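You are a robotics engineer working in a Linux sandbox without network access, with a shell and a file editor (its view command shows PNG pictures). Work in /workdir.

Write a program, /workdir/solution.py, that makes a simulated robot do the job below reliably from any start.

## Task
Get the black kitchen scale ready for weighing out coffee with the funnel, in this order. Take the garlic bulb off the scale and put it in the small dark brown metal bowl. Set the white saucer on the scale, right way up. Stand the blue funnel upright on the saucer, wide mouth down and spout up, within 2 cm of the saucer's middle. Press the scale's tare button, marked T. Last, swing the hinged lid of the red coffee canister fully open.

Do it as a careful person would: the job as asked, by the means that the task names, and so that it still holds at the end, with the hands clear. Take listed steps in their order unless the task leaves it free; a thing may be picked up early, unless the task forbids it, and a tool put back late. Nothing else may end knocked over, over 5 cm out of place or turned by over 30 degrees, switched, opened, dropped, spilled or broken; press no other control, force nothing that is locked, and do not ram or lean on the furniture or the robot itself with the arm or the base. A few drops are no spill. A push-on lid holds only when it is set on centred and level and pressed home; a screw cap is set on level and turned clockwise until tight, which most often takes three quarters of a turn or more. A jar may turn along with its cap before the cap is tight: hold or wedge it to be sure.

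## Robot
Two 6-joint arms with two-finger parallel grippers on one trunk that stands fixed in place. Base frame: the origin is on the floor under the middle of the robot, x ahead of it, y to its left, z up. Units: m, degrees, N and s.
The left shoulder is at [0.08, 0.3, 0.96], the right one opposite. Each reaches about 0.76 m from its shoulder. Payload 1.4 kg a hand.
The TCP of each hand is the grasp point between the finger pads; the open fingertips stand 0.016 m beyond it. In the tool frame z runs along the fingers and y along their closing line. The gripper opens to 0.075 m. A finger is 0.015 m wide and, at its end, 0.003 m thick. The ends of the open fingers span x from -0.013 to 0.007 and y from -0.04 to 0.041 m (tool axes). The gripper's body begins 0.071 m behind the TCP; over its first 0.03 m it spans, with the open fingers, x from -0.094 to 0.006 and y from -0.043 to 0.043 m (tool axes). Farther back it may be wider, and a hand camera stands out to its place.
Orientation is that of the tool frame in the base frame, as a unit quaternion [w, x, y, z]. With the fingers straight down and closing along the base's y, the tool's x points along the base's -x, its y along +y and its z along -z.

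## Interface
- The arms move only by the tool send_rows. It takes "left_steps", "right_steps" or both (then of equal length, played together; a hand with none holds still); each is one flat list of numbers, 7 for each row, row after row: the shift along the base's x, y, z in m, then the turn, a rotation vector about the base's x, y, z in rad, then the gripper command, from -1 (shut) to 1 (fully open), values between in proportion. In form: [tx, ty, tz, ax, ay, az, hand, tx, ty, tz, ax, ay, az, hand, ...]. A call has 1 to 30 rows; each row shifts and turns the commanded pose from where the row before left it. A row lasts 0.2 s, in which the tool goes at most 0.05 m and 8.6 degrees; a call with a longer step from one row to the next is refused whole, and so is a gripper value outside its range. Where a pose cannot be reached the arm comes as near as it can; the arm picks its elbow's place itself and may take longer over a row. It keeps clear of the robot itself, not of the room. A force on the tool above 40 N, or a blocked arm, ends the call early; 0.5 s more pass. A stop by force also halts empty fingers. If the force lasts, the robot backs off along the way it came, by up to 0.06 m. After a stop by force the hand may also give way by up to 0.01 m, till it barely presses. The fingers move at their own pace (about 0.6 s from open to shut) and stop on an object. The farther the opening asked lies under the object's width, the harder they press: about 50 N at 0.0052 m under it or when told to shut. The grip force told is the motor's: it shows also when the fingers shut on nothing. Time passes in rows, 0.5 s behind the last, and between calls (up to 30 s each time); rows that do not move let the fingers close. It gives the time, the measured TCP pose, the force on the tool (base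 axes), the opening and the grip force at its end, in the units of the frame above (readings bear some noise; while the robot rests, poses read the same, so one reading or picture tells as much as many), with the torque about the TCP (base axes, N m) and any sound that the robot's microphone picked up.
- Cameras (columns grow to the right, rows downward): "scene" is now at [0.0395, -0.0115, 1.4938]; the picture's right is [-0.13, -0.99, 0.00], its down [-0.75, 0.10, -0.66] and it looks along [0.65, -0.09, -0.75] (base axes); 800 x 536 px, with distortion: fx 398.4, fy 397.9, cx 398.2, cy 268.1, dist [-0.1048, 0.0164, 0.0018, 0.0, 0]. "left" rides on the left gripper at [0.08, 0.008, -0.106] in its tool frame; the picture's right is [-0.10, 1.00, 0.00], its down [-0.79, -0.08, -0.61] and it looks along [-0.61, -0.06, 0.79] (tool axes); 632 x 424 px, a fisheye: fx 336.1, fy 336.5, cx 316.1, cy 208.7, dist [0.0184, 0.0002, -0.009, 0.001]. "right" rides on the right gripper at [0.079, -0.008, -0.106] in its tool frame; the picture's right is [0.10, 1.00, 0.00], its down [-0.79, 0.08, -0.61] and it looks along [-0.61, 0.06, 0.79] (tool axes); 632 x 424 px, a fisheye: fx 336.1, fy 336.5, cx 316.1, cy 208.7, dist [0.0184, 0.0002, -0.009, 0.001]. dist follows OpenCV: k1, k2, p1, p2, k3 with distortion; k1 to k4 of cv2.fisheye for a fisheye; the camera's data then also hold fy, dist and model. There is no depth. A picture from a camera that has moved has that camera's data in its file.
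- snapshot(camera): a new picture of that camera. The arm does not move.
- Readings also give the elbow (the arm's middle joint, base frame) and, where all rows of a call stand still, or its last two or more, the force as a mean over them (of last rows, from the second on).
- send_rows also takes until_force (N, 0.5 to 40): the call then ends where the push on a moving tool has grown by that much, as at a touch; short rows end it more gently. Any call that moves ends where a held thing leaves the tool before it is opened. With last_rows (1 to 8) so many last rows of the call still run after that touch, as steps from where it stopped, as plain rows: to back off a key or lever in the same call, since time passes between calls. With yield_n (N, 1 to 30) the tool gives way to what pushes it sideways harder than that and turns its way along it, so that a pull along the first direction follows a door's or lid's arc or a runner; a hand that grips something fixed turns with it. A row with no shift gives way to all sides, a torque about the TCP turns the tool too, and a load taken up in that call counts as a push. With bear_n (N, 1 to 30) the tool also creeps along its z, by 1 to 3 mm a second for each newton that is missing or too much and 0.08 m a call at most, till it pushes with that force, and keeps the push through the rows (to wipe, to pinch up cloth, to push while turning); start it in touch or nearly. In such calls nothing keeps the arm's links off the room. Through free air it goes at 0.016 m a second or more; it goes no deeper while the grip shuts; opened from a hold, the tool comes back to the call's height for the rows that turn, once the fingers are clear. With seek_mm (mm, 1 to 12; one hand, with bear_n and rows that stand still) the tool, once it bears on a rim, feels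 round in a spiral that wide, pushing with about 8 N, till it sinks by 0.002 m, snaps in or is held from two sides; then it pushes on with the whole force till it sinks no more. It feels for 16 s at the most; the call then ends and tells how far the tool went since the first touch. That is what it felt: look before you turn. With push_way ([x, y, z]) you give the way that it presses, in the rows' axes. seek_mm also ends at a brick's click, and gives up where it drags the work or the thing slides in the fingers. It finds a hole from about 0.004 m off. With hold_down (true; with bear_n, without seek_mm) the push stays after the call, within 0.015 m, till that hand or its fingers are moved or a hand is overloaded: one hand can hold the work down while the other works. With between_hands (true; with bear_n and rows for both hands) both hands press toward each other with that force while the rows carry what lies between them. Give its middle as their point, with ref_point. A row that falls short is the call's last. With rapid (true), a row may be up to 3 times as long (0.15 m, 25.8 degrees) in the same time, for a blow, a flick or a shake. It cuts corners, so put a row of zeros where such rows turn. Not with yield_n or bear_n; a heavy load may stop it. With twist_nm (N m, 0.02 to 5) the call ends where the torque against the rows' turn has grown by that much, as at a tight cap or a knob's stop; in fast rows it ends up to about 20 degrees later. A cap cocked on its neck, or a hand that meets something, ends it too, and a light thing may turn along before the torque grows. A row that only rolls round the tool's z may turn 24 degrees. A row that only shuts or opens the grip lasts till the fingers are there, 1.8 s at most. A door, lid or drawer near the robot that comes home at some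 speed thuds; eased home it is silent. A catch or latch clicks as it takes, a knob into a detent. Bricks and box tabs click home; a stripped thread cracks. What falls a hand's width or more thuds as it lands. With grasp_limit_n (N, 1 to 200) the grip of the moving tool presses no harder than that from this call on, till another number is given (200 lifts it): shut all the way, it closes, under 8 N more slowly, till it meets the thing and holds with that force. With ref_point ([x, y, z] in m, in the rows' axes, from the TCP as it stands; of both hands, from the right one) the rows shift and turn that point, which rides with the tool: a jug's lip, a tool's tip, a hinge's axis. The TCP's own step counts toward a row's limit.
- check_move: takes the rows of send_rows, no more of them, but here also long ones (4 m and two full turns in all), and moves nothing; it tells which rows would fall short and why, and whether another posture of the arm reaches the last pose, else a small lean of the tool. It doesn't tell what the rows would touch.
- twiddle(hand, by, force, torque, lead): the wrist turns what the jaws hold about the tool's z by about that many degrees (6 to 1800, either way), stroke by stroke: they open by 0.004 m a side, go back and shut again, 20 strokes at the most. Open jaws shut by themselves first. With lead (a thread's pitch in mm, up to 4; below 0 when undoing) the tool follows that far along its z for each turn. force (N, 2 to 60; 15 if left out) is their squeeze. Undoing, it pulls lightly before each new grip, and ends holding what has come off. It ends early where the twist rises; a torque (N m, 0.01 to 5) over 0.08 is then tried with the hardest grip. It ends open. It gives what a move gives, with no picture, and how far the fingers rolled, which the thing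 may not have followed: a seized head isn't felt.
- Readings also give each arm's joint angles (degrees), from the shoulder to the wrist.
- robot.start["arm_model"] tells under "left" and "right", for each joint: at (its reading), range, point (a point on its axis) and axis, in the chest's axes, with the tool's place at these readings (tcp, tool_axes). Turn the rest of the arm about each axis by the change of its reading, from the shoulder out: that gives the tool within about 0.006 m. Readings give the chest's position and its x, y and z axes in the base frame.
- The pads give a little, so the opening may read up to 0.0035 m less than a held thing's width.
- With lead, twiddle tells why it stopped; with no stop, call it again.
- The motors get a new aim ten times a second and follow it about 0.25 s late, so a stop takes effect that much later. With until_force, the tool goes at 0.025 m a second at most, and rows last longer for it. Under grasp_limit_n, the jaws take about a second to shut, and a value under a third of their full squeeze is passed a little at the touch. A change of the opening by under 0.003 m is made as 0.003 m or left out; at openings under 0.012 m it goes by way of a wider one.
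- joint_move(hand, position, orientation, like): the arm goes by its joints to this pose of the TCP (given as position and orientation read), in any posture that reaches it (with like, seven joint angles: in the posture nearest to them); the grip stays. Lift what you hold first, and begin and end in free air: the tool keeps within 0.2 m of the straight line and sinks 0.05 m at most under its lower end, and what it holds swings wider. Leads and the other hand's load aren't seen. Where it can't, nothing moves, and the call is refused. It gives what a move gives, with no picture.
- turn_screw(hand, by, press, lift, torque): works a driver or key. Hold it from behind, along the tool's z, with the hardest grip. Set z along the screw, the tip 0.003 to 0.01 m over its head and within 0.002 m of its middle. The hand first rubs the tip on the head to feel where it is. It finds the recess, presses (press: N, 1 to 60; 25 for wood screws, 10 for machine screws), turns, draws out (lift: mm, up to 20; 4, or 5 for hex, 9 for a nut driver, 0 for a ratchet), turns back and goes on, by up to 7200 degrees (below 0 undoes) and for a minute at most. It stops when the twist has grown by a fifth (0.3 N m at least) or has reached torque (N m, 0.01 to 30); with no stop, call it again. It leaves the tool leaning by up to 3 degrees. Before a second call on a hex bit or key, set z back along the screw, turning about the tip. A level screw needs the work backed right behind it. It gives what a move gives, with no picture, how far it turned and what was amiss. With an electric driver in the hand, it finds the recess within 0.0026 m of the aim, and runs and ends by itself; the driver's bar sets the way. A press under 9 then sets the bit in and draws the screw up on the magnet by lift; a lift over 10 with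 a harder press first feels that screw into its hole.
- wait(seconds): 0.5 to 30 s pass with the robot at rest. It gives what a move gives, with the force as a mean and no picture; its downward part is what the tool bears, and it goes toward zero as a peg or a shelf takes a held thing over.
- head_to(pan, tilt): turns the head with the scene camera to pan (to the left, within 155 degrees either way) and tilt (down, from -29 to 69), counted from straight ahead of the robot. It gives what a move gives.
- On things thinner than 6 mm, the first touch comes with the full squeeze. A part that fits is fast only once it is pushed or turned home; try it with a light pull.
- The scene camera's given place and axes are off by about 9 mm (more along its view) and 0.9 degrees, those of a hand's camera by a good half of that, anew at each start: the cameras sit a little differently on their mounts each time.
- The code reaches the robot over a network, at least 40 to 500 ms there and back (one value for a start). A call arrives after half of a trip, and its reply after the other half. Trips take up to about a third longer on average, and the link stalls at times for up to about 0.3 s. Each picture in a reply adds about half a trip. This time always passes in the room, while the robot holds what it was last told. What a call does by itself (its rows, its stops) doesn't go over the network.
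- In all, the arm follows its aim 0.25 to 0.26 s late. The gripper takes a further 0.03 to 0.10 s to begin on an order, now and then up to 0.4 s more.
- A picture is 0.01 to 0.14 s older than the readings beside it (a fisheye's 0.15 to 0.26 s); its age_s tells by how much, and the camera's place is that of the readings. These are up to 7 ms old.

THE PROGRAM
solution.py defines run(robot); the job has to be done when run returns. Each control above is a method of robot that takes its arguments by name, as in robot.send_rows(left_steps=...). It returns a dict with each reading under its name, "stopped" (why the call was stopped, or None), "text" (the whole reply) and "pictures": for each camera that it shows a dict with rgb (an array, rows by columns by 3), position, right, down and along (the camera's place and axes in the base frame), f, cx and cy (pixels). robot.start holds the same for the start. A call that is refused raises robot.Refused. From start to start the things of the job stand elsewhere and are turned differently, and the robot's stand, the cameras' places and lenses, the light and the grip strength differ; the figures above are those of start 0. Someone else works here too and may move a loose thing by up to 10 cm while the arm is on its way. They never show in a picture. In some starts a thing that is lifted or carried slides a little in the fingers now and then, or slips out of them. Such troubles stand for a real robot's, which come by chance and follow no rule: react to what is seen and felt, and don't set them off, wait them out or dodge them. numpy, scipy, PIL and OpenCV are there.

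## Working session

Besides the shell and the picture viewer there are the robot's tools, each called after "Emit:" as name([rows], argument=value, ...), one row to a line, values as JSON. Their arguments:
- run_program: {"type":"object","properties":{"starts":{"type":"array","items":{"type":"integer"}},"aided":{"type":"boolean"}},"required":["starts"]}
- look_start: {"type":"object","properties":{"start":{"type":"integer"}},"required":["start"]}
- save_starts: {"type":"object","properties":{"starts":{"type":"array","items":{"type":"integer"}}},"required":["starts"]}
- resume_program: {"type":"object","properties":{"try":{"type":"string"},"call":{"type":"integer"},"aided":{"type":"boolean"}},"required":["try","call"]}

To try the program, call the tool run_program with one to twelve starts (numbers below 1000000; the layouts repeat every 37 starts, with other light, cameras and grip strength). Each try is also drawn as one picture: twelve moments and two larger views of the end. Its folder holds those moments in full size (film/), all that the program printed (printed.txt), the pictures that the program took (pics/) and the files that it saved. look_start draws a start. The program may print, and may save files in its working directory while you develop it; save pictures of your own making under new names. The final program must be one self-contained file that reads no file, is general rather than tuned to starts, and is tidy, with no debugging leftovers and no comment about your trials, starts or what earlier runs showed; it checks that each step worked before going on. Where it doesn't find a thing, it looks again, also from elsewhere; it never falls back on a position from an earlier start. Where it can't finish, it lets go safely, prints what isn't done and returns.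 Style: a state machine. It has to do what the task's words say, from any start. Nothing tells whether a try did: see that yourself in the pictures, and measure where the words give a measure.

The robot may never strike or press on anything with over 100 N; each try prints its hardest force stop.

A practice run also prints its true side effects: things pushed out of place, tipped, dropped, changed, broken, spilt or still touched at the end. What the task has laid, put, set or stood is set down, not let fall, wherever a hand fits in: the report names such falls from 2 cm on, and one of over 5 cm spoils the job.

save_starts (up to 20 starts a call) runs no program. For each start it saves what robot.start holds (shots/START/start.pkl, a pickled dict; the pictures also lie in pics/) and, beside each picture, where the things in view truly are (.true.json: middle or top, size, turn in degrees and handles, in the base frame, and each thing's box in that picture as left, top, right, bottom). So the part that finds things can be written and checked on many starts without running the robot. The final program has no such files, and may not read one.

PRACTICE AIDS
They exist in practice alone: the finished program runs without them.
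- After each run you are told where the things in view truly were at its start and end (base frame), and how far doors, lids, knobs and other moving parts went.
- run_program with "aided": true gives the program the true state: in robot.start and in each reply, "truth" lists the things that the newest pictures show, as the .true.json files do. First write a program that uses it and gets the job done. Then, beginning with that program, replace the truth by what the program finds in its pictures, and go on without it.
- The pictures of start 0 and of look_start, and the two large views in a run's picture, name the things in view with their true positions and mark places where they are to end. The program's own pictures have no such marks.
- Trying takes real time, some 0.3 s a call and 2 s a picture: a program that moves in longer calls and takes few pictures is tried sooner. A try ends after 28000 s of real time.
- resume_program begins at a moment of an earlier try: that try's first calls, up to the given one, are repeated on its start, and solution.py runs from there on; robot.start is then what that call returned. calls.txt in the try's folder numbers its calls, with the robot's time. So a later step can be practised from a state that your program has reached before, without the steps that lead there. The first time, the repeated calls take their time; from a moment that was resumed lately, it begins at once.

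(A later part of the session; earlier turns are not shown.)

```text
truly, at the end (base frame, m): garlic middle [0.448, -0.163, 0.924], turned 80.0 degrees; copper bowl middle [0.449, -0.167, 0.93], turned 60.0 degrees; saucer middle [0.598, 0.046, 0.929], turned -13.0 degrees; kitchen scale pan top [0.598, 0.05, 0.918], turned -90.0 degrees; funnel middle [0.597, 0.037, 1.001], turned -94.0 degrees; kitchen scale tare button middle [0.494, -0.005, 0.919], slid to -0.0 (shut 0.0, open 0.002); coffee canister lid middle [0.713, 0.246, 1.03], turned to 105.0 degrees (shut 0.0, open 105.0); silicone pot grip middle [0.35, -0.492, 1.051], turned -90.0 degrees; silicone pot grip middle [0.35, -0.575, 1.051], turned -90.0 degrees; oven function knob middle [0.391, -0.527, 1.18], turned to 0.0 degrees (shut 0.0, open 120.0); printed tea towel middle [0.35, -0.682, 0.968], its own corners [[0.34, -0.624, 0.824], [0.345, -0.733, 0.823], [0.353, -0.736, 0.862], [0.359, -0.625, 0.859]], 6% lying open; strainer middle [0.6, -0.373, 1.291], turned -90.0 degrees
truly, parts that move: kitchen scale tare button slides from 0 (shut) to 2 (open) mm: -0 at the start, -0 to 2 on the way, -0 at the end; coffee canister lid turns from 0 (shut) to 105 (open) degrees: -0 at the start, -0 to 105 on the way, 105 at the end; front right gas knob turns from 0 (shut) to 180 (open) degrees: 0 at the start, 0 to 0 on the way, 0 at the end; utensil unit top drawer slides from 0 (shut) to 430 (open) mm: 0 at the start, 0 to 0 on the way, 0 at the end; oven door turns from 0 (shut) to 88 (open) degrees: -0 at the start, -0 to -0 on the way, -0 at the end; back right gas knob turns from 0 (shut) to 180 (open) degrees: 0 at the start, 0 to 0 on the way, 0 at the end; oven function knob turns from 0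 (shut) to 120 (open) degrees: 0 at the start, 0 to 0 on the way, 0 at the end; kettle whistle turns from 0 (shut) to 70 (open) degrees: -0 at the start, -0 to -0 on the way, -0 at the end
The scale is ready and the canister is open.

start 1029: the program ran to its end; ended at 423 s after 345 calls; force stops 0; side effects: none; picture: runs/037_start1029/film.png
truly, at the start (base frame, m): garlic middle [0.552, -0.022, 0.936], turned 140.0 degrees; copper bowl middle [0.479, -0.175, 0.93], turned 142.0 degrees; saucer middle [0.48, 0.193, 0.911], turned -87.0 degrees; kitchen scale pan top [0.598, 0.0, 0.918], turned -90.0 degrees; funnel middle [0.622, -0.219, 0.962], turned -90.0 degrees; kitchen scale tare button middle [0.494, -0.055, 0.919], slid to -0.0 (shut 0.0, open 0.002); coffee canister lid middle [0.658, 0.2, 0.989], turned to -0.0 degrees (shut 0.0, open 105.0); silicone pot grip middle [0.35, -0.542, 1.051], turned -90.0 degrees; front right gas knob middle [0.56, 0.55, 0.919], turned to 0.0 degrees (shut 0.0, open 180.0); coffee canister middle [0.66, 0.2, 0.942], turned -90.0 degrees; matches box middle [0.68, -0.34, 0.915], turned -90.0 degrees; utensil unit top drawer middle [0.644, -0.215, 0.719], slid to 0.0 (shut 0.0, open 0.43); kitchen scale middle [0.58, 0.0, 0.909], turned -90.0 degrees; back right gas knob middle [0.56, 0.613, 0.919], turned to 0.0 degrees (shut 0.0, open 180.0); printed tea towel middle [0.35, -0.732, 0.968], its own corners [[0.34, -0.674, 0.824], [0.345, -0.783, 0.823], [0.353, -0.786, 0.862], [0.359, -0.675, 0.859]], 6% lying open
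truly, at the end (base frame, m): garlic middle [0.471, -0.173, 0.924], turned 134.0 degrees; copper bowl middle [0.479, -0.175, 0.93], turned 141.0 degrees; saucer middle [0.598, -0.004, 0.929], turned -100.0 degrees; funnel middle [0.601, -0.015, 1.0], turned -71.0 degrees; kitchen scale tare button middle [0.494, -0.055, 0.919], slid to -0.0 (shut 0.0, open 0.002); coffee canister lid middle [0.718, 0.192, 1.03], turned to 105.0 degrees (shut 0.0, open 105.0); silicone pot grip middle [0.35, -0.542, 1.051], turned -90.0 degrees; silicone pot grip middle [0.35, -0.626, 1.051], turned -90.0 degrees; oven function knob middle [0.391, -0.577, 1.18], turned to 0.0 degrees (shut 0.0, open 120.0); front right gas knob middle [0.56, 0.55, 0.919], turned to 0.0 degrees (shut 0.0, open 180.0); strainer middle [0.6, -0.423, 1.291], turned -90.0 degrees; printed tea towel middle [0.35, -0.732, 0.968], its own corners [[0.34, -0.674, 0.824], [0.345, -0.783, 0.823], [0.353, -0.786, 0.862], [0.359, -0.675, 0.859]], 6% lying open
truly, parts that move: kitchen scale tare button slides from 0 (shut) to 2 (open) mm: -0 at the start, -0 to 2 on the way, -0 at the end; coffee canister lid turns from 0 (shut) to 105 (open) degrees: -0 at the start, -0 to 105 on the way, 105 at the end; front right gas knob turns from 0 (shut) to 180 (open) degrees: 0 at the start, 0 to 0 on the way, 0 at the end; utensil unit top drawer slides from 0 (shut) to 430 (open) mm: 0 at the start, 0 to 0 on the way, 0 at the end; back right gas knob turns from 0 (shut) to 180 (open) degrees: 0 at the start, 0 to 0 on the way, 0 at the end; oven function knob turns from 0 (shut) to 120 (open) degrees: 0 at the start, 0 to 0 on the way, 0 at the end; utensil unit second drawer slides from 0 (shut) to 430 (open)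 mm: 0 at the start, 0 to 0 on the way, 0 at the end; kettle whistle turns from 0 (shut) to 70 (open) degrees: -0 at the start, -0 to -0 on the way, -0 at the end
The scale is ready and the canister is open.

start 1030: the program ran to its end; ended at 407 s after 340 calls; force stops 0; side effects: none; picture: runs/037_start1030/film.png
truly, at the start (base frame, m): garlic middle [0.64, -0.088, 0.936], turned 77.0 degrees; copper bowl middle [0.468, -0.268, 0.93], turned -70.0 degrees; saucer middle [0.496, 0.136, 0.911], turned 177.0 degrees; kitchen scale pan top [0.598, -0.05, 0.918], turned -90.0 degrees; funnel middle [0.634, -0.219, 0.962], turned -90.0 degrees; kitchen scale tare button middle [0.494, -0.105, 0.919], slid to -0.0 (shut 0.0, open 0.002); coffee canister lid middle [0.658, 0.15, 0.989], turned to -0.0 degrees (shut 0.0, open 105.0); front right gas knob middle [0.56, 0.5, 0.919], turned to 0.0 degrees (shut 0.0, open 180.0); silicone pot grip middle [0.35, -0.592, 1.051], turned -90.0 degrees; back right gas knob middle [0.56, 0.563, 0.919], turned to 0.0 degrees (shut 0.0, open 180.0); kitchen scale middle [0.58, -0.05, 0.909], turned -90.0 degrees; utensil unit top drawer middle [0.644, -0.265, 0.719], slid to 0.0 (shut 0.0, open 0.43); matches box middle [0.68, -0.39, 0.915], turned -90.0 degrees; coffee canister middle [0.66, 0.15, 0.942], turned -90.0 degrees; back middle gas knob middle [0.56, 0.625, 0.919], turned to 0.0 degrees (shut 0.0, open 180.0); silicone pot grip middle [0.35, -0.676, 1.051], turned -90.0 degrees
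truly, at the end (base frame, m): garlic middle [0.464, -0.263, 0.925], turned 63.0 degrees; copper bowl middle [0.468, -0.268, 0.93], turned -70.0 degrees; saucer middle [0.598, -0.052, 0.929], turned 167.0 degrees; funnel middle [0.602, -0.062, 1.001], turned -74.0 degrees; kitchen scale tare button middle [0.494, -0.105, 0.919], slid to -0.0 (shut 0.0, open 0.002); coffee canister lid middle [0.715, 0.141, 1.03], turned to 105.0 degrees (shut 0.0, open 105.0); silicone pot grip middle [0.35, -0.592, 1.051], turned -90.0 degrees; oven function knob middle [0.391, -0.628, 1.18], turned to 0.0 degrees (shut 0.0, open 120.0); silicone pot grip middle [0.35, -0.676, 1.051], turned -90.0 degrees; front right gas knob middle [0.56, 0.5, 0.919], turned to 0.0 degrees (shut 0.0, open 180.0); back right gas knob middle [0.56, 0.563, 0.919], turned to 0.0 degrees (shut 0.0, open 180.0)
truly, parts that move: kitchen scale tare button slides from 0 (shut) to 2 (open) mm: -0 at the start, -0 to 2 on the way, -0 at the end; coffee canister lid turns from 0 (shut) to 105 (open) degrees: -0 at the start, -0 to 105 on the way, 105 at the end; front right gas knob turns from 0 (shut) to 180 (open) degrees: 0 at the start, 0 to 0 on the way, 0 at the end; back right gas knob turns from 0 (shut) to 180 (open) degrees: 0 at the start, 0 to 0 on the way, 0 at the end; utensil unit top drawer slides from 0 (shut) to 430 (open) mm: 0 at the start, 0 to 0 on the way, 0 at the end; back middle gas knob turns from 0 (shut) to 180 (open) degrees: 0 at the start, 0 to 0 on the way, 0 at the end; oven function knob turns from 0 (shut) to 120 (open) degrees: 0 at the start, 0 to 0 on the way, 0 at the end; kettle whistle turns from 0 (shut) to 70 (open) degrees: -0 at the start, -0 to -0 on the way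, -0 at the end
The scale is ready and the canister is open.

start 1031: the program ran to its end; ended at 452 s after 359 calls; force stops 0; side effects: none; picture: runs/037_start1031/film.png
truly, at the start (base frame, m): garlic middle [0.624, -0.051, 0.936], turned 13.0 degrees; copper bowl middle [0.509, -0.189, 0.93], turned -70.0 degrees; saucer middle [0.469, 0.222, 0.911], turned -29.0 degrees; kitchen scale pan top [0.598, 0.0, 0.918], turned -90.0 degrees; funnel middle [0.584, -0.334, 0.962], turned -90.0 degrees; kitchen scale tare button middle [0.494, -0.055, 0.919], slid to -0.0 (shut 0.0, open 0.002); coffee canister lid middle [0.658, 0.2, 0.989], turned to -0.0 degrees (shut 0.0, open 105.0); silicone pot grip middle [0.35, -0.542, 1.051], turned -90.0 degrees; front right gas knob middle [0.56, 0.55, 0.919], turned to 0.0 degrees (shut 0.0, open 180.0); coffee canister middle [0.66, 0.2, 0.942], turned -90.0 degrees; silicone pot grip middle [0.35, -0.626, 1.051], turned -90.0 degrees; matches box middle [0.68, -0.34, 0.915], turned -90.0 degrees; utensil unit top drawer middle [0.644, -0.215, 0.719], slid to 0.0 (shut 0.0, open 0.43); back right gas knob middle [0.56, 0.613, 0.919], turned to 0.0 degrees (shut 0.0, open 180.0); kitchen scale middle [0.58, 0.0, 0.909], turned -90.0 degrees; oven function knob middle [0.391, -0.577, 1.18], turned to 0.0 degrees (shut 0.0, open 120.0)
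truly, at the end (base frame, m): garlic middle [0.483, -0.248, 0.924], turned -12.0 degrees; copper bowl middle [0.48, -0.251, 0.93], turned -67.0 degrees; saucer middle [0.598, -0.007, 0.929], turned -46.0 degrees; kitchen scale pan top [0.598, 0.0, 0.918], turned -90.0 degrees; funnel middle [0.603, -0.015, 1.001], turned -58.0 degrees; kitchen scale tare button middle [0.494, -0.055, 0.919], slid to -0.0 (shut 0.0, open 0.002); coffee canister lid middle [0.717, 0.197, 1.03], turned to 105.0 degrees (shut 0.0, open 105.0); silicone pot grip middle [0.35, -0.542, 1.051], turned -90.0 degrees; oven function knob middle [0.391, -0.577, 1.18], turned to 0.0 degrees (shut 0.0, open 120.0); silicone pot grip middle [0.35, -0.626, 1.051], turned -90.0 degrees; front right gas knob middle [0.56, 0.55, 0.919], turned to 0.0 degrees (shut 0.0, open 180.0); strainer middle [0.6, -0.423, 1.291], turned -90.0 degrees; coffee canister middle [0.662, 0.199, 0.942], turned -93.0 degrees
truly, parts that move: kitchen scale tare button slides from 0 (shut) to 2 (open) mm: -0 at the start, -0 to 2 on the way, -0 at the end; coffee canister lid turns from 0 (shut) to 105 (open) degrees: -0 at the start, -0 to 105 on the way, 105 at the end; front right gas knob turns from 0 (shut) to 180 (open) degrees: 0 at the start, 0 to 0 on the way, 0 at the end; utensil unit top drawer slides from 0 (shut) to 430 (open) mm: 0 at the start, 0 to 0 on the way, 0 at the end; back right gas knob turns from 0 (shut) to 180 (open) degrees: 0 at the start, 0 to 0 on the way, 0 at the end; oven function knob turns from 0 (shut) to 120 (open) degrees: 0 at the start, 0 to 0 on the way, 0 at the end; utensil unit second drawer slides from 0 (shut) to 430 (open) mm: 0 at the start, 0 to 0 on the way, 0 at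 the end; kettle whistle turns from 0 (shut) to 70 (open) degrees: -0 at the start, -0 to -0 on the way, -0 at the end
Setback: the garlic is not where it was.
The scale is ready and the canister is open.

start 1032: the program ran to its end; ended at 444 s after 320 calls; force stops 0; side effects: none; picture: runs/037_start1032/film.png
truly, at the start (base frame, m): garlic middle [0.626, -0.036, 0.936], turned 106.0 degrees; copper bowl middle [0.484, -0.216, 0.93], turned -171.0 degrees; saucer middle [0.484, 0.25, 0.911], turned -90.0 degrees; kitchen scale pan top [0.598, 0.0, 0.918], turned -90.0 degrees; funnel middle [0.658, -0.207, 0.962], turned -90.0 degrees; kitchen scale tare button middle [0.494, -0.055, 0.919], slid to -0.0 (shut 0.0, open 0.002); coffee canister lid middle [0.658, 0.2, 0.989], turned to -0.0 degrees (shut 0.0, open 105.0); silicone pot grip middle [0.35, -0.542, 1.051], turned -90.0 degrees; front right gas knob middle [0.56, 0.55, 0.919], turned to 0.0 degrees (shut 0.0, open 180.0); coffee canister middle [0.66, 0.2, 0.942], turned -90.0 degrees; silicone pot grip middle [0.35, -0.626, 1.051], turned -90.0 degrees; matches box middle [0.68, -0.34, 0.915], turned -90.0 degrees; utensil unit top drawer middle [0.644, -0.215, 0.719], slid to 0.0 (shut 0.0, open 0.43); kitchen scale middle [0.58, 0.0, 0.909], turned -90.0 degrees; back right gas knob middle [0.56, 0.613, 0.919], turned to 0.0 degrees (shut 0.0, open 180.0); oven function knob middle [0.391, -0.577, 1.18], turned to 0.0 degrees (shut 0.0, open 120.0)
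truly, at the end (base frame, m): garlic middle [0.486, -0.216, 0.916], turned 15.0 degrees; copper bowl middle [0.484, -0.216, 0.93], turned -171.0 degrees; saucer middle [0.598, -0.004, 0.929], turned -106.0 degrees; funnel middle [0.602, -0.014, 1.001], turned -75.0 degrees; kitchen scale tare button middle [0.494, -0.055, 0.919], slid to -0.0 (shut 0.0, open 0.002); coffee canister lid middle [0.715, 0.196, 1.03], turned to 105.0 degrees (shut 0.0, open 105.0); silicone pot grip middle [0.35, -0.542, 1.051], turned -90.0 degrees; silicone pot grip middle [0.35, -0.626, 1.051], turned -90.0 degrees; oven function knob middle [0.391, -0.577, 1.18], turned to 0.0 degrees (shut 0.0, open 120.0); front right gas knob middle [0.56, 0.55, 0.919], turned to 0.0 degrees (shut 0.0, open 180.0)
truly, parts that move: kitchen scale tare button slides from 0 (shut) to 2 (open) mm: -0 at the start, -0 to 2 on the way, -0 at the end; coffee canister lid turns from 0 (shut) to 105 (open) degrees: -0 at the start, -0 to 105 on the way, 105 at the end; front right gas knob turns from 0 (shut) to 180 (open) degrees: 0 at the start, 0 to 0 on the way, 0 at the end; utensil unit top drawer slides from 0 (shut) to 430 (open) mm: 0 at the start, 0 to 0 on the way, 0 at the end; back right gas knob turns from 0 (shut) to 180 (open) degrees: 0 at the start, 0 to 0 on the way, 0 at the end; oven function knob turns from 0 (shut) to 120 (open) degrees: 0 at the start, 0 to 0 on the way, 0 at the end; back middle gas knob turns from 0 (shut) to 180 (open) degrees: 0 at the start, 0 to 0 on the way, 0 at the end; kettle whistle turns from 0 (shut) to 70 (open) degrees: -0 at the start, -0 to -0 on the way, -0 at the end
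Setback: the right arm was stopped: stopped in row 2 (right hand): the held thing left the tool; the commanded pose is now the measured one.
The scale is ready and the canister is open.

start 1033: the program ran to its end; ended at 533 s after 384 calls; force stops 0; side effects: none; picture: runs/037_start1033/film.png
truly, at the start (base frame, m): garlic middle [0.579, -0.007, 0.936], turned -141.0 degrees; copper bowl middle [0.549, -0.215, 0.93], turned -94.0 degrees; saucer middle [0.561, 0.247, 0.911], turned 79.0 degrees; kitchen scale pan top [0.648, 0.0, 0.918], turned -90.0 degrees; funnel middle [0.721, -0.18, 0.962], turned -90.0 degrees; kitchen scale tare button middle [0.544, -0.055, 0.919], slid to -0.0 (shut 0.0, open 0.002); coffee canister lid middle [0.708, 0.2, 0.989], turned to -0.0 degrees (shut 0.0, open 105.0); front right gas knob middle [0.61, 0.55, 0.919], turned to 0.0 degrees (shut 0.0, open 180.0); coffee canister middle [0.71, 0.2, 0.942], turned -90.0 degrees; matches box middle [0.73, -0.34, 0.915], turned -90.0 degrees; utensil unit top drawer middle [0.694, -0.215, 0.719], slid to 0.0 (shut 0.0, open 0.43); kitchen scale middle [0.63, 0.0, 0.909], turned -90.0 degrees; back right gas knob middle [0.61, 0.613, 0.919], turned to 0.0 degrees (shut 0.0, open 180.0); back middle gas knob middle [0.61, 0.675, 0.919], turned to 0.0 degrees (shut 0.0, open 180.0)
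truly, at the end (base frame, m): garlic middle [0.544, -0.219, 0.923], turned -106.0 degrees; copper bowl middle [0.549, -0.215, 0.93], turned -94.0 degrees; saucer middle [0.648, -0.005, 0.929], turned 61.0 degrees; funnel middle [0.645, -0.013, 1.001], turned -107.0 degrees; kitchen scale tare button middle [0.544, -0.055, 0.919], slid to -0.0 (shut 0.0, open 0.002); coffee canister lid middle [0.771, 0.196, 1.03], turned to 105.0 degrees (shut 0.0, open 105.0); silicone pot grip middle [0.4, -0.542, 1.051], turned -90.0 degrees; silicone pot grip middle [0.4, -0.626, 1.051], turned -90.0 degrees; oven function knob middle [0.441, -0.577, 1.18], turned to 0.0 degrees (shut 0.0, open 120.0)
truly, parts that move: kitchen scale tare button slides from 0 (shut) to 2 (open) mm: -0 at the start, -0 to 2 on the way, -0 at the end; coffee canister lid turns from 0 (shut) to 105 (open) degrees: -0 at the start, -0 to 105 on the way, 105 at the end; front right gas knob turns from 0 (shut) to 180 (open) degrees: 0 at the start, 0 to 0 on the way, 0 at the end; utensil unit top drawer slides from 0 (shut) to 430 (open) mm: 0 at the start, 0 to 0 on the way, 0 at the end; back right gas knob turns from 0 (shut) to 180 (open) degrees: 0 at the start, 0 to 0 on the way, 0 at the end; back middle gas knob turns from 0 (shut) to 180 (open) degrees: 0 at the start, 0 to 0 on the way, 0 at the end; oven function knob turns from 0 (shut) to 120 (open) degrees: 0 at the start, 0 to 0 on the way, 0 at the end; utensil unit second drawer slides from 0 (shut) to 430 (open) mm: 0 at the start, 0 to 0 on the way, 0 at the end
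Setback: the right arm was stopped: stopped in row 8 (right hand): the held thing left the tool; the commanded pose is now the measured one.
Setback: the left arm was stopped: stopped in row 11 (left hand): the held thing left the tool; the commanded pose is now the measured one.
The scale is ready and the canister is open.

start 1034: the program ran to its end; ended at 432 s after 359 calls; force stops 0; side effects: garlic on the floor; copper bowl was pushed out of place; copper bowl was dropped, not set down; picture: runs/037_start1034/film.png
truly, at the start (base frame, m): garlic middle [0.535, 0.025, 0.936], turned 75.0 degrees; copper bowl middle [0.499, -0.178, 0.93], turned 78.0 degrees; saucer middle [0.534, 0.232, 0.911], turned 177.0 degrees; kitchen scale pan top [0.598, 0.05, 0.918], turned -90.0 degrees; funnel middle [0.643, -0.175, 0.962], turned -90.0 degrees; kitchen scale tare button middle [0.494, -0.005, 0.919], slid to -0.0 (shut 0.0, open 0.002); coffee canister lid middle [0.658, 0.25, 0.989], turned to -0.0 degrees (shut 0.0, open 105.0); silicone pot grip middle [0.35, -0.492, 1.051], turned -90.0 degrees; coffee canister middle [0.66, 0.25, 0.942], turned -90.0 degrees; kitchen scale middle [0.58, 0.05, 0.909], turned -90.0 degrees; matches box middle [0.68, -0.29, 0.915], turned -90.0 degrees; printed tea towel middle [0.35, -0.682, 0.968], its own corners [[0.34, -0.624, 0.824], [0.345, -0.733, 0.823], [0.353, -0.736, 0.862], [0.359, -0.625, 0.859]], 6% lying open; front right gas knob middle [0.56, 0.6, 0.919], turned to 0.0 degrees (shut 0.0, open 180.0); utensil unit top drawer middle [0.644, -0.165, 0.719], slid to 0.0 (shut 0.0, open 0.43); oven door middle [0.408, -0.697, 0.888], turned to -0.0 degrees (shut 0.0, open 88.0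); back right gas knob middle [0.56, 0.663, 0.919], turned to 0.0 degrees (shut 0.0, open 180.0)
truly, at the end (base frame, m): garlic middle [0.292, -0.518, 0.017], turned -110.0 degrees; copper bowl middle [0.412, -0.488, 0.03], turned 141.0 degrees; saucer middle [0.534, 0.232, 0.911], turned 177.0 degrees; kitchen scale pan top [0.598, 0.05, 0.918], turned -90.0 degrees; funnel middle [0.643, -0.175, 0.962], turned -90.0 degrees; kitchen scale tare button middle [0.494, -0.005, 0.919], slid to -0.0 (shut 0.0, open 0.002); coffee canister lid middle [0.658, 0.25, 0.989], turned to -0.0 degrees (shut 0.0, open 105.0); silicone pot grip middle [0.35, -0.492, 1.051], turned -90.0 degrees; silicone pot grip middle [0.35, -0.575, 1.051], turned -90.0 degrees; oven function knob middle [0.391, -0.527, 1.18], turned to 0.0 degrees (shut 0.0, open 120.0); printed tea towel middle [0.35, -0.682, 0.968], its own corners [[0.34, -0.624, 0.824], [0.345, -0.733, 0.823], [0.353, -0.736, 0.862], [0.359, -0.625, 0.859]], 6% lying open; strainer middle [0.6, -0.373, 1.291], turned -90.0 degrees; coffee canister middle [0.66, 0.25, 0.942], turned -90.0 degrees
truly, parts that move: kitchen scale tare button slides from 0 (shut) to 2 (open) mm: -0 at the start, -0 to -0 on the way, -0 at the end; coffee canister lid turns from 0 (shut) to 105 (open) degrees: -0 at the start, -0 to -0 on the way, -0 at the end; front right gas knob turns from 0 (shut) to 180 (open) degrees: 0 at the start, 0 to 0 on the way, 0 at the end; utensil unit top drawer slides from 0 (shut) to 430 (open) mm: 0 at the start, 0 to 0 on the way, 0 at the end; oven door turns from 0 (shut) to 88 (open) degrees: -0 at the start, -0 to -0 on the way, -0 at the end; back right gas knob turns from 0 (shut) to 180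 (open) degrees: 0 at the start, 0 to 0 on the way, 0 at the end; oven function knob turns from 0 (shut) to 120 (open) degrees: 0 at the start, 0 to 0 on the way, 0 at the end; utensil unit second drawer slides from 0 (shut) to 430 (open) mm: 0 at the start, 0 to 0 on the way, 0 at the end
Setback: the right arm was stopped: stopped in row 3 (right hand): the held thing left the tool; the commanded pose is now the measured one.
Setback: not found: bowl.
Setback: the garlic is not where it was.
Setback: not found: bowl.
Setback: the garlic is not where it was.
Setback: the right hand has missed the garlic.
Setback: not found: bowl.
Setback: not found: bowl.
Setback: not found: bowl.
Setback: not found: bowl.
Setback: not found: bowl.
Setback: not found: bowl.
Setback: not found: bowl.
Setback: not found: bowl.
Setback: not found: bowl.
Setback: not found: bowl.
Setback: not found: bowl.
Setback: not found: bowl.
Setback: not found: bowl.
Setback: not found: bowl.
Setback: not found: bowl.
Not done: the garlic in the bowl; the saucer on the scale; the funnel on the saucer; the scale tared; the lid's catch undone; the canister back in its place; the lid fully open.

start 1035: the program ran to its end; ended at 489 s after 329 calls; force stops 0; side effects: none; picture: runs/037_start1035/film.png
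truly, at the start (base frame, m): garlic middle [0.535, 0.004, 0.936], turned -7.0 degrees; copper bowl middle [0.46, -0.263, 0.93], turned 77.0 degrees; saucer middle [0.516, 0.268, 0.911], turned -23.0 degrees; kitchen scale pan top [0.598, 0.05, 0.918], turned -90.0 degrees; funnel middle [0.63, -0.156, 0.962], turned -90.0 degrees; kitchen scale tare button middle [0.494, -0.005, 0.919], slid to -0.0 (shut 0.0, open 0.002); coffee canister lid middle [0.658, 0.25, 0.989], turned to -0.0 degrees (shut 0.0, open 105.0); silicone pot grip middle [0.35, -0.492, 1.051], turned -90.0 degrees; silicone pot grip middle [0.35, -0.575, 1.051], turned -90.0 degrees; coffee canister middle [0.66, 0.25, 0.942], turned -90.0 degrees; kitchen scale middle [0.58, 0.05, 0.909], turned -90.0 degrees; matches box middle [0.68, -0.29, 0.915], turned -90.0 degrees; oven function knob middle [0.391, -0.527, 1.18], turned to 0.0 degrees (shut 0.0, open 120.0); printed tea towel middle [0.35, -0.682, 0.968], its own corners [[0.34, -0.624, 0.824], [0.345, -0.733, 0.823], [0.353, -0.736, 0.862], [0.359, -0.625, 0.859]], 6% lying open; front right gas knob middle [0.56, 0.6, 0.919], turned to 0.0 degrees (shut 0.0, open 180.0); utensil unit top drawer middle [0.644, -0.165, 0.719], slid to 0.0 (shut 0.0, open 0.43)
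truly, at the end (base frame, m): garlic middle [0.463, -0.262, 0.924], turned -37.0 degrees; copper bowl middle [0.46, -0.263, 0.93], turned 76.0 degrees; saucer middle [0.597, 0.044, 0.929], turned -40.0 degrees; funnel middle [0.6, 0.034, 1.001], turned -72.0 degrees; kitchen scale tare button middle [0.494, -0.005, 0.919], slid to -0.0 (shut 0.0, open 0.002); coffee canister lid middle [0.714, 0.242, 1.03], turned to 105.0 degrees (shut 0.0, open 105.0); silicone pot grip middle [0.35, -0.492, 1.051], turned -90.0 degrees; silicone pot grip middle [0.35, -0.575, 1.051], turned -90.0 degrees; oven function knob middle [0.391, -0.527, 1.18], turned to 0.0 degrees (shut 0.0, open 120.0); printed tea towel middle [0.35, -0.682, 0.968], its own corners [[0.34, -0.624, 0.824], [0.345, -0.733, 0.823], [0.353, -0.736, 0.862], [0.359, -0.625, 0.859]], 6% lying open; strainer middle [0.6, -0.373, 1.291], turned -90.0 degrees
truly, parts that move: kitchen scale tare button slides from 0 (shut) to 2 (open) mm: -0 at the start, -0 to 2 on the way, -0 at the end; coffee canister lid turns from 0 (shut) to 105 (open) degrees: -0 at the start, -0 to 105 on the way, 105 at the end; oven function knob turns from 0 (shut) to 120 (open) degrees: 0 at the start, 0 to 0 on the way, 0 at the end; front right gas knob turns from 0 (shut) to 180 (open) degrees: 0 at the start, 0 to 0 on the way, 0 at the end; utensil unit top drawer slides from 0 (shut) to 430 (open) mm: 0 at the start, 0 to 0 on the way, 0 at the end; oven door turns from 0 (shut) to 88 (open) degrees: -0 at the start, -0 to -0 on the way, -0 at the end; back right gas knob turns from 0 (shut) to 180 (open) degrees: 0 at the start, 0 to 0 on the way, 0 at the end; kettle whistle turns from 0 (shut) to 70 (open) degrees: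 -0 at the start, -0 to -0 on the way, -0 at the end
The scale is ready and the canister is open.

start 1036: the program ran to its end; ended at 628 s after 380 calls; force stops 0; side effects: none; picture: runs/037_start1036/film.png
truly, at the start (base frame, m): garlic middle [0.637, 0.076, 0.936], turned -56.0 degrees; copper bowl middle [0.524, -0.221, 0.93], turned 85.0 degrees; saucer middle [0.51, 0.262, 0.911], turned -78.0 degrees; kitchen scale pan top [0.648, 0.05, 0.918], turned -90.0 degrees; funnel middle [0.729, -0.134, 0.962], turned -90.0 degrees; kitchen scale tare button middle [0.544, -0.005, 0.919], slid to -0.0 (shut 0.0, open 0.002); coffee canister lid middle [0.708, 0.25, 0.989], turned to -0.0 degrees (shut 0.0, open 105.0); silicone pot grip middle [0.4, -0.492, 1.051], turned -90.0 degrees; silicone pot grip middle [0.4, -0.575, 1.051], turned -90.0 degrees; oven function knob middle [0.441, -0.527, 1.18], turned to 0.0 degrees (shut 0.0, open 120.0); printed tea towel middle [0.4, -0.682, 0.968], its own corners [[0.39, -0.624, 0.824], [0.395, -0.733, 0.823], [0.403, -0.736, 0.862], [0.409, -0.625, 0.859]], 6% lying open; coffee canister middle [0.71, 0.25, 0.942], turned -90.0 degrees; kitchen scale middle [0.63, 0.05, 0.909], turned -90.0 degrees; matches box middle [0.73, -0.29, 0.915], turned -90.0 degrees; front right gas knob middle [0.61, 0.6, 0.919], turned to 0.0 degrees (shut 0.0, open 180.0); oven door middle [0.458, -0.697, 0.888], turned to -0.0 degrees (shut 0.0, open 88.0)
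truly, at the end (base frame, m): garlic middle [0.519, -0.222, 0.923], turned -87.0 degrees; copper bowl middle [0.524, -0.222, 0.93], turned 85.0 degrees; saucer middle [0.648, 0.048, 0.929], turned -94.0 degrees; funnel middle [0.654, 0.04, 1.001], turned -64.0 degrees; kitchen scale tare button middle [0.544, -0.005, 0.919], slid to -0.0 (shut 0.0, open 0.002); coffee canister lid middle [0.764, 0.248, 1.03], turned to 105.0 degrees (shut 0.0, open 105.0); silicone pot grip middle [0.4, -0.492, 1.051], turned -90.0 degrees; silicone pot grip middle [0.4, -0.575, 1.051], turned -90.0 degrees; oven function knob middle [0.441, -0.527, 1.18], turned to 0.0 degrees (shut 0.0, open 120.0); printed tea towel middle [0.4, -0.682, 0.968], its own corners [[0.39, -0.624, 0.824], [0.395, -0.733, 0.823], [0.403, -0.736, 0.862], [0.409, -0.625, 0.859]], 6% lying open
truly, parts that move: kitchen scale tare button slides from 0 (shut) to 2 (open) mm: -0 at the start, -0 to 1.9 on the way, -0 at the end; coffee canister lid turns from 0 (shut) to 105 (open) degrees: -0 at the start, -0 to 105 on the way, 105 at the end; oven function knob turns from 0 (shut) to 120 (open) degrees: 0 at the start, 0 to 0 on the way, 0 at the end; front right gas knob turns from 0 (shut) to 180 (open) degrees: 0 at the start, 0 to 0 on the way, 0 at the end; oven door turns from 0 (shut) to 88 (open) degrees: -0 at the start, -0 to -0 on the way, -0 at the end; utensil unit top drawer slides from 0 (shut) to 430 (open) mm: 0 at the start, 0 to 0 on the way, 0 at the end; back right gas knob turns from 0 (shut) to 180 (open) degrees: 0 at the start, 0 to 0 on the way, 0 at the end; kettle whistle turns from 0 (shut) to 70 (open) degrees: -0 at the start, -0 to -0 on the way, -0 at the end
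Setback: the garlic is not where it was.
The scale is ready and the canister is open.
```

```bash
cd /workdir; ls runs | tail -15; cat dev/t49.out | tail -30; ls runs/037_start1034; cat runs/037_start1034/printed.txt | head -40; cat runs/037_start1034/calls.txt | head -80
```

```text
036_start1048
036_start1055
036_start1070
037_start1023
037_start1026
037_start1027
037_start1028
037_start1029
037_start1030
037_start1031
037_start1032
037_start1033
037_start1034
037_start1035
037_start1036
56 37
416 0
{}
calls.txt
film
film.png
pics
printed.txt
solution.py
Setback: the right arm was stopped: stopped in row 3 (right hand): the held thing left the tool; the commanded pose is now the measured one.
Setback: not found: bowl.
Setback: the garlic is not where it was.
Setback: not found: bowl.
Setback: the garlic is not where it was.
Setback: the right hand has missed the garlic.
Setback: not found: bowl.
Setback: not found: bowl.
Setback: not found: bowl.
Setback: not found: bowl.
Setback: not found: bowl.
Setback: not found: bowl.
Setback: not found: bowl.
Setback: not found: bowl.
Setback: not found: bowl.
Setback: not found: bowl.
Setback: not found: bowl.
Setback: not found: bowl.
Setback: not found: bowl.
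Setback: not found: bowl.
Setback: not found: bowl.
Not done: the garlic in the bowl; the saucer on the scale; the funnel on the saucer; the scale tared; the lid's catch undone; the canister back in its place; the lid fully open.
1 2.5 s send_rows
2 4.9 s send_rows
3 6.1 s head_to
4 7.2 s wait
5 7.4 s snapshot
6 11.0 s snapshot
7 15.2 s send_rows
8 16.4 s wait
9 16.7 s snapshot
10 18.9 s send_rows
11 20.0 s wait
12 20.1 s snapshot
13 22.1 s send_rows
14 23.1 s send_rows
15 24.2 s send_rows
16 25.3 s send_rows
17 26.4 s wait
18 26.5 s snapshot
19 27.0 s snapshot
20 28.8 s send_rows
21 30.1 s send_rows
22 31.2 s wait
23 31.3 s snapshot
24 31.8 s snapshot
25 33.1 s send_rows
26 34.1 s send_rows
27 35.2 s send_rows
28 36.2 s send_rows
29 39.4 s send_rows
30 40.5 s wait
31 40.7 s snapshot
32 42.9 s send_rows
33 44.5 s wait
34 46.8 s send_rows
35 50.4 s send_rows
36 52.1 s send_rows
37 53.2 s head_to
38 54.3 s wait
39 54.5 s snapshot
40 55.0 s snapshot
41 59.0 s send_rows
42 60.2 s wait
43 60.3 s snapshot
44 62.3 s send_rows
45 63.5 s wait
46 63.6 s snapshot
47 65.4 s send_rows
48 66.4 s send_rows
49 67.5 s send_rows
50 68.5 s send_rows
51 69.6 s wait
52 69.7 s snapshot
53 70.2 s snapshot
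54 71.9 s send_rows
55 73.2 s send_rows
56 74.2 s send_rows
57 75.3 s send_rows
58 76.4 s wait
59 76.5 s snapshot
60 77.0 s snapshot
61 78.3 s send_rows
62 79.3 s send_rows
63 80.4 s send_rows
64 81.4 s send_rows
65 84.2 s send_rows
66 85.3 s wait
67 85.5 s snapshot
68 87.4 s send_rows
69 88.5 s wait
70 88.6 s snapshot
71 92.3 s send_rows
72 93.4 s wait
73 93.5 s snapshot
74 94.0 s snapshot
75 95.7 s send_rows
76 96.7 s send_rows
77 97.8 s send_rows
78 98.8 s send_rows
79 99.9 s wait
80 100.0 s snapshot
```

View /workdir/runs/037_start1034/film.png

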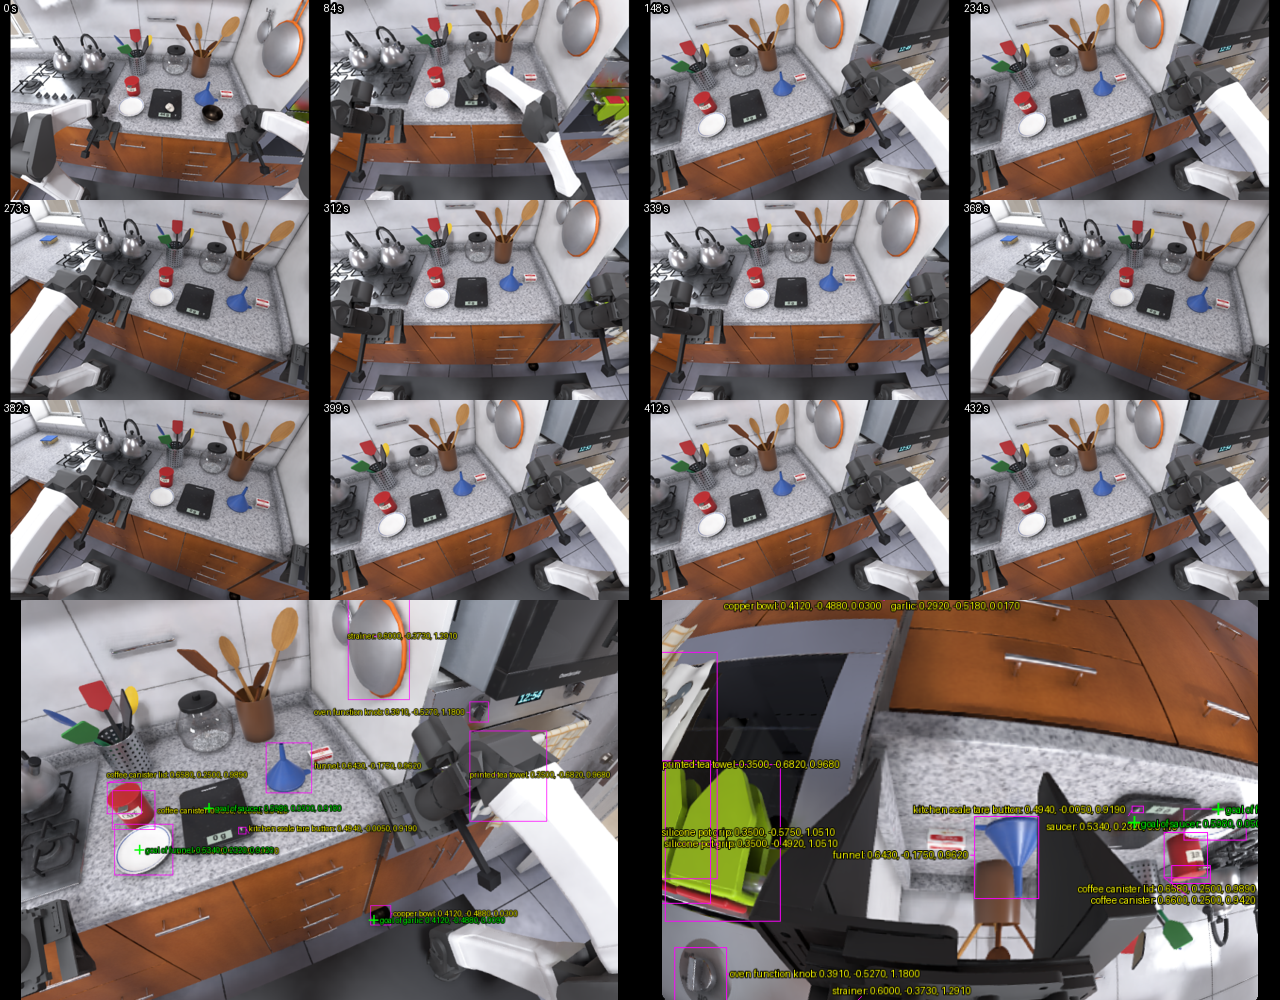

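```bash
cd /workdir; sed -n 80,135p runs/037_start1034/calls.txt; ls runs/037_start1034/pics | grep png | head -60 | tr '\n' ' '
```

```text
80 100.0 s snapshot
81 102.5 s send_rows
82 108.4 s send_rows
83 110.8 s send_rows
84 111.9 s wait
85 112.0 s snapshot
86 115.7 s send_rows
87 121.5 s send_rows
88 122.6 s head_to
89 123.7 s wait
90 123.8 s snapshot
91 126.2 s head_to
92 127.3 s wait
93 127.4 s snapshot
94 130.2 s head_to
95 131.3 s wait
96 131.4 s snapshot
97 132.6 s snapshot
98 135.0 s snapshot
99 138.0 s wait
100 139.4 s head_to
101 140.5 s wait
102 140.6 s snapshot
103 143.0 s head_to
104 144.1 s wait
105 144.3 s snapshot
106 146.7 s head_to
107 147.8 s wait
108 148.0 s snapshot
109 148.9 s snapshot
110 151.0 s send_rows
111 152.1 s wait
112 152.2 s snapshot
113 152.8 s snapshot
114 155.0 s wait
115 156.6 s send_rows
116 158.0 s head_to
117 159.1 s wait
118 159.3 s snapshot
119 161.2 s head_to
120 162.3 s wait
121 162.4 s snapshot
122 164.7 s head_to
123 165.8 s wait
124 165.9 s snapshot
125 166.3 s snapshot
126 166.8 s snapshot
127 169.9 s wait
128 171.3 s head_to
129 172.4 s wait
130 172.5 s snapshot
131 173.2 s snapshot
132 175.4 s send_rows
133 176.6 s wait
134 176.7 s snapshot
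135 177.3 s snapshot
000_left.png 000_right.png 000_scene.png 006_scene.png 007_right.png 011_right.png 014_right.png 021_right.png 022_scene.png 026_right.png 027_scene.png 035_right.png 045_scene.png 046_right.png 050_right.png 053_right.png 060_right.png 061_scene.png 068_right.png 069_scene.png 077_right.png 080_right.png 084_right.png 085_right.png 092_right.png 098_right.png 105_scene.png 108_scene.png 111_scene.png 112_left.png 113_right.png 118_scene.png 121_scene.png 124_scene.png 125_right.png 128_right.png 129_scene.png 134_scene.png 137_scene.png 140_scene.png 141_left.png 142_right.png 146_scene.png 147_right.png 150_right.png 151_scene.png 156_scene.png 159_scene.png 160_right.png 163_right.png 164_scene.png 170_right.png 171_scene.png 177_right.png 178_scene.png 184_right.png 185_scene.png 198_scene.png 201_scene.png 204_scene.png 
```

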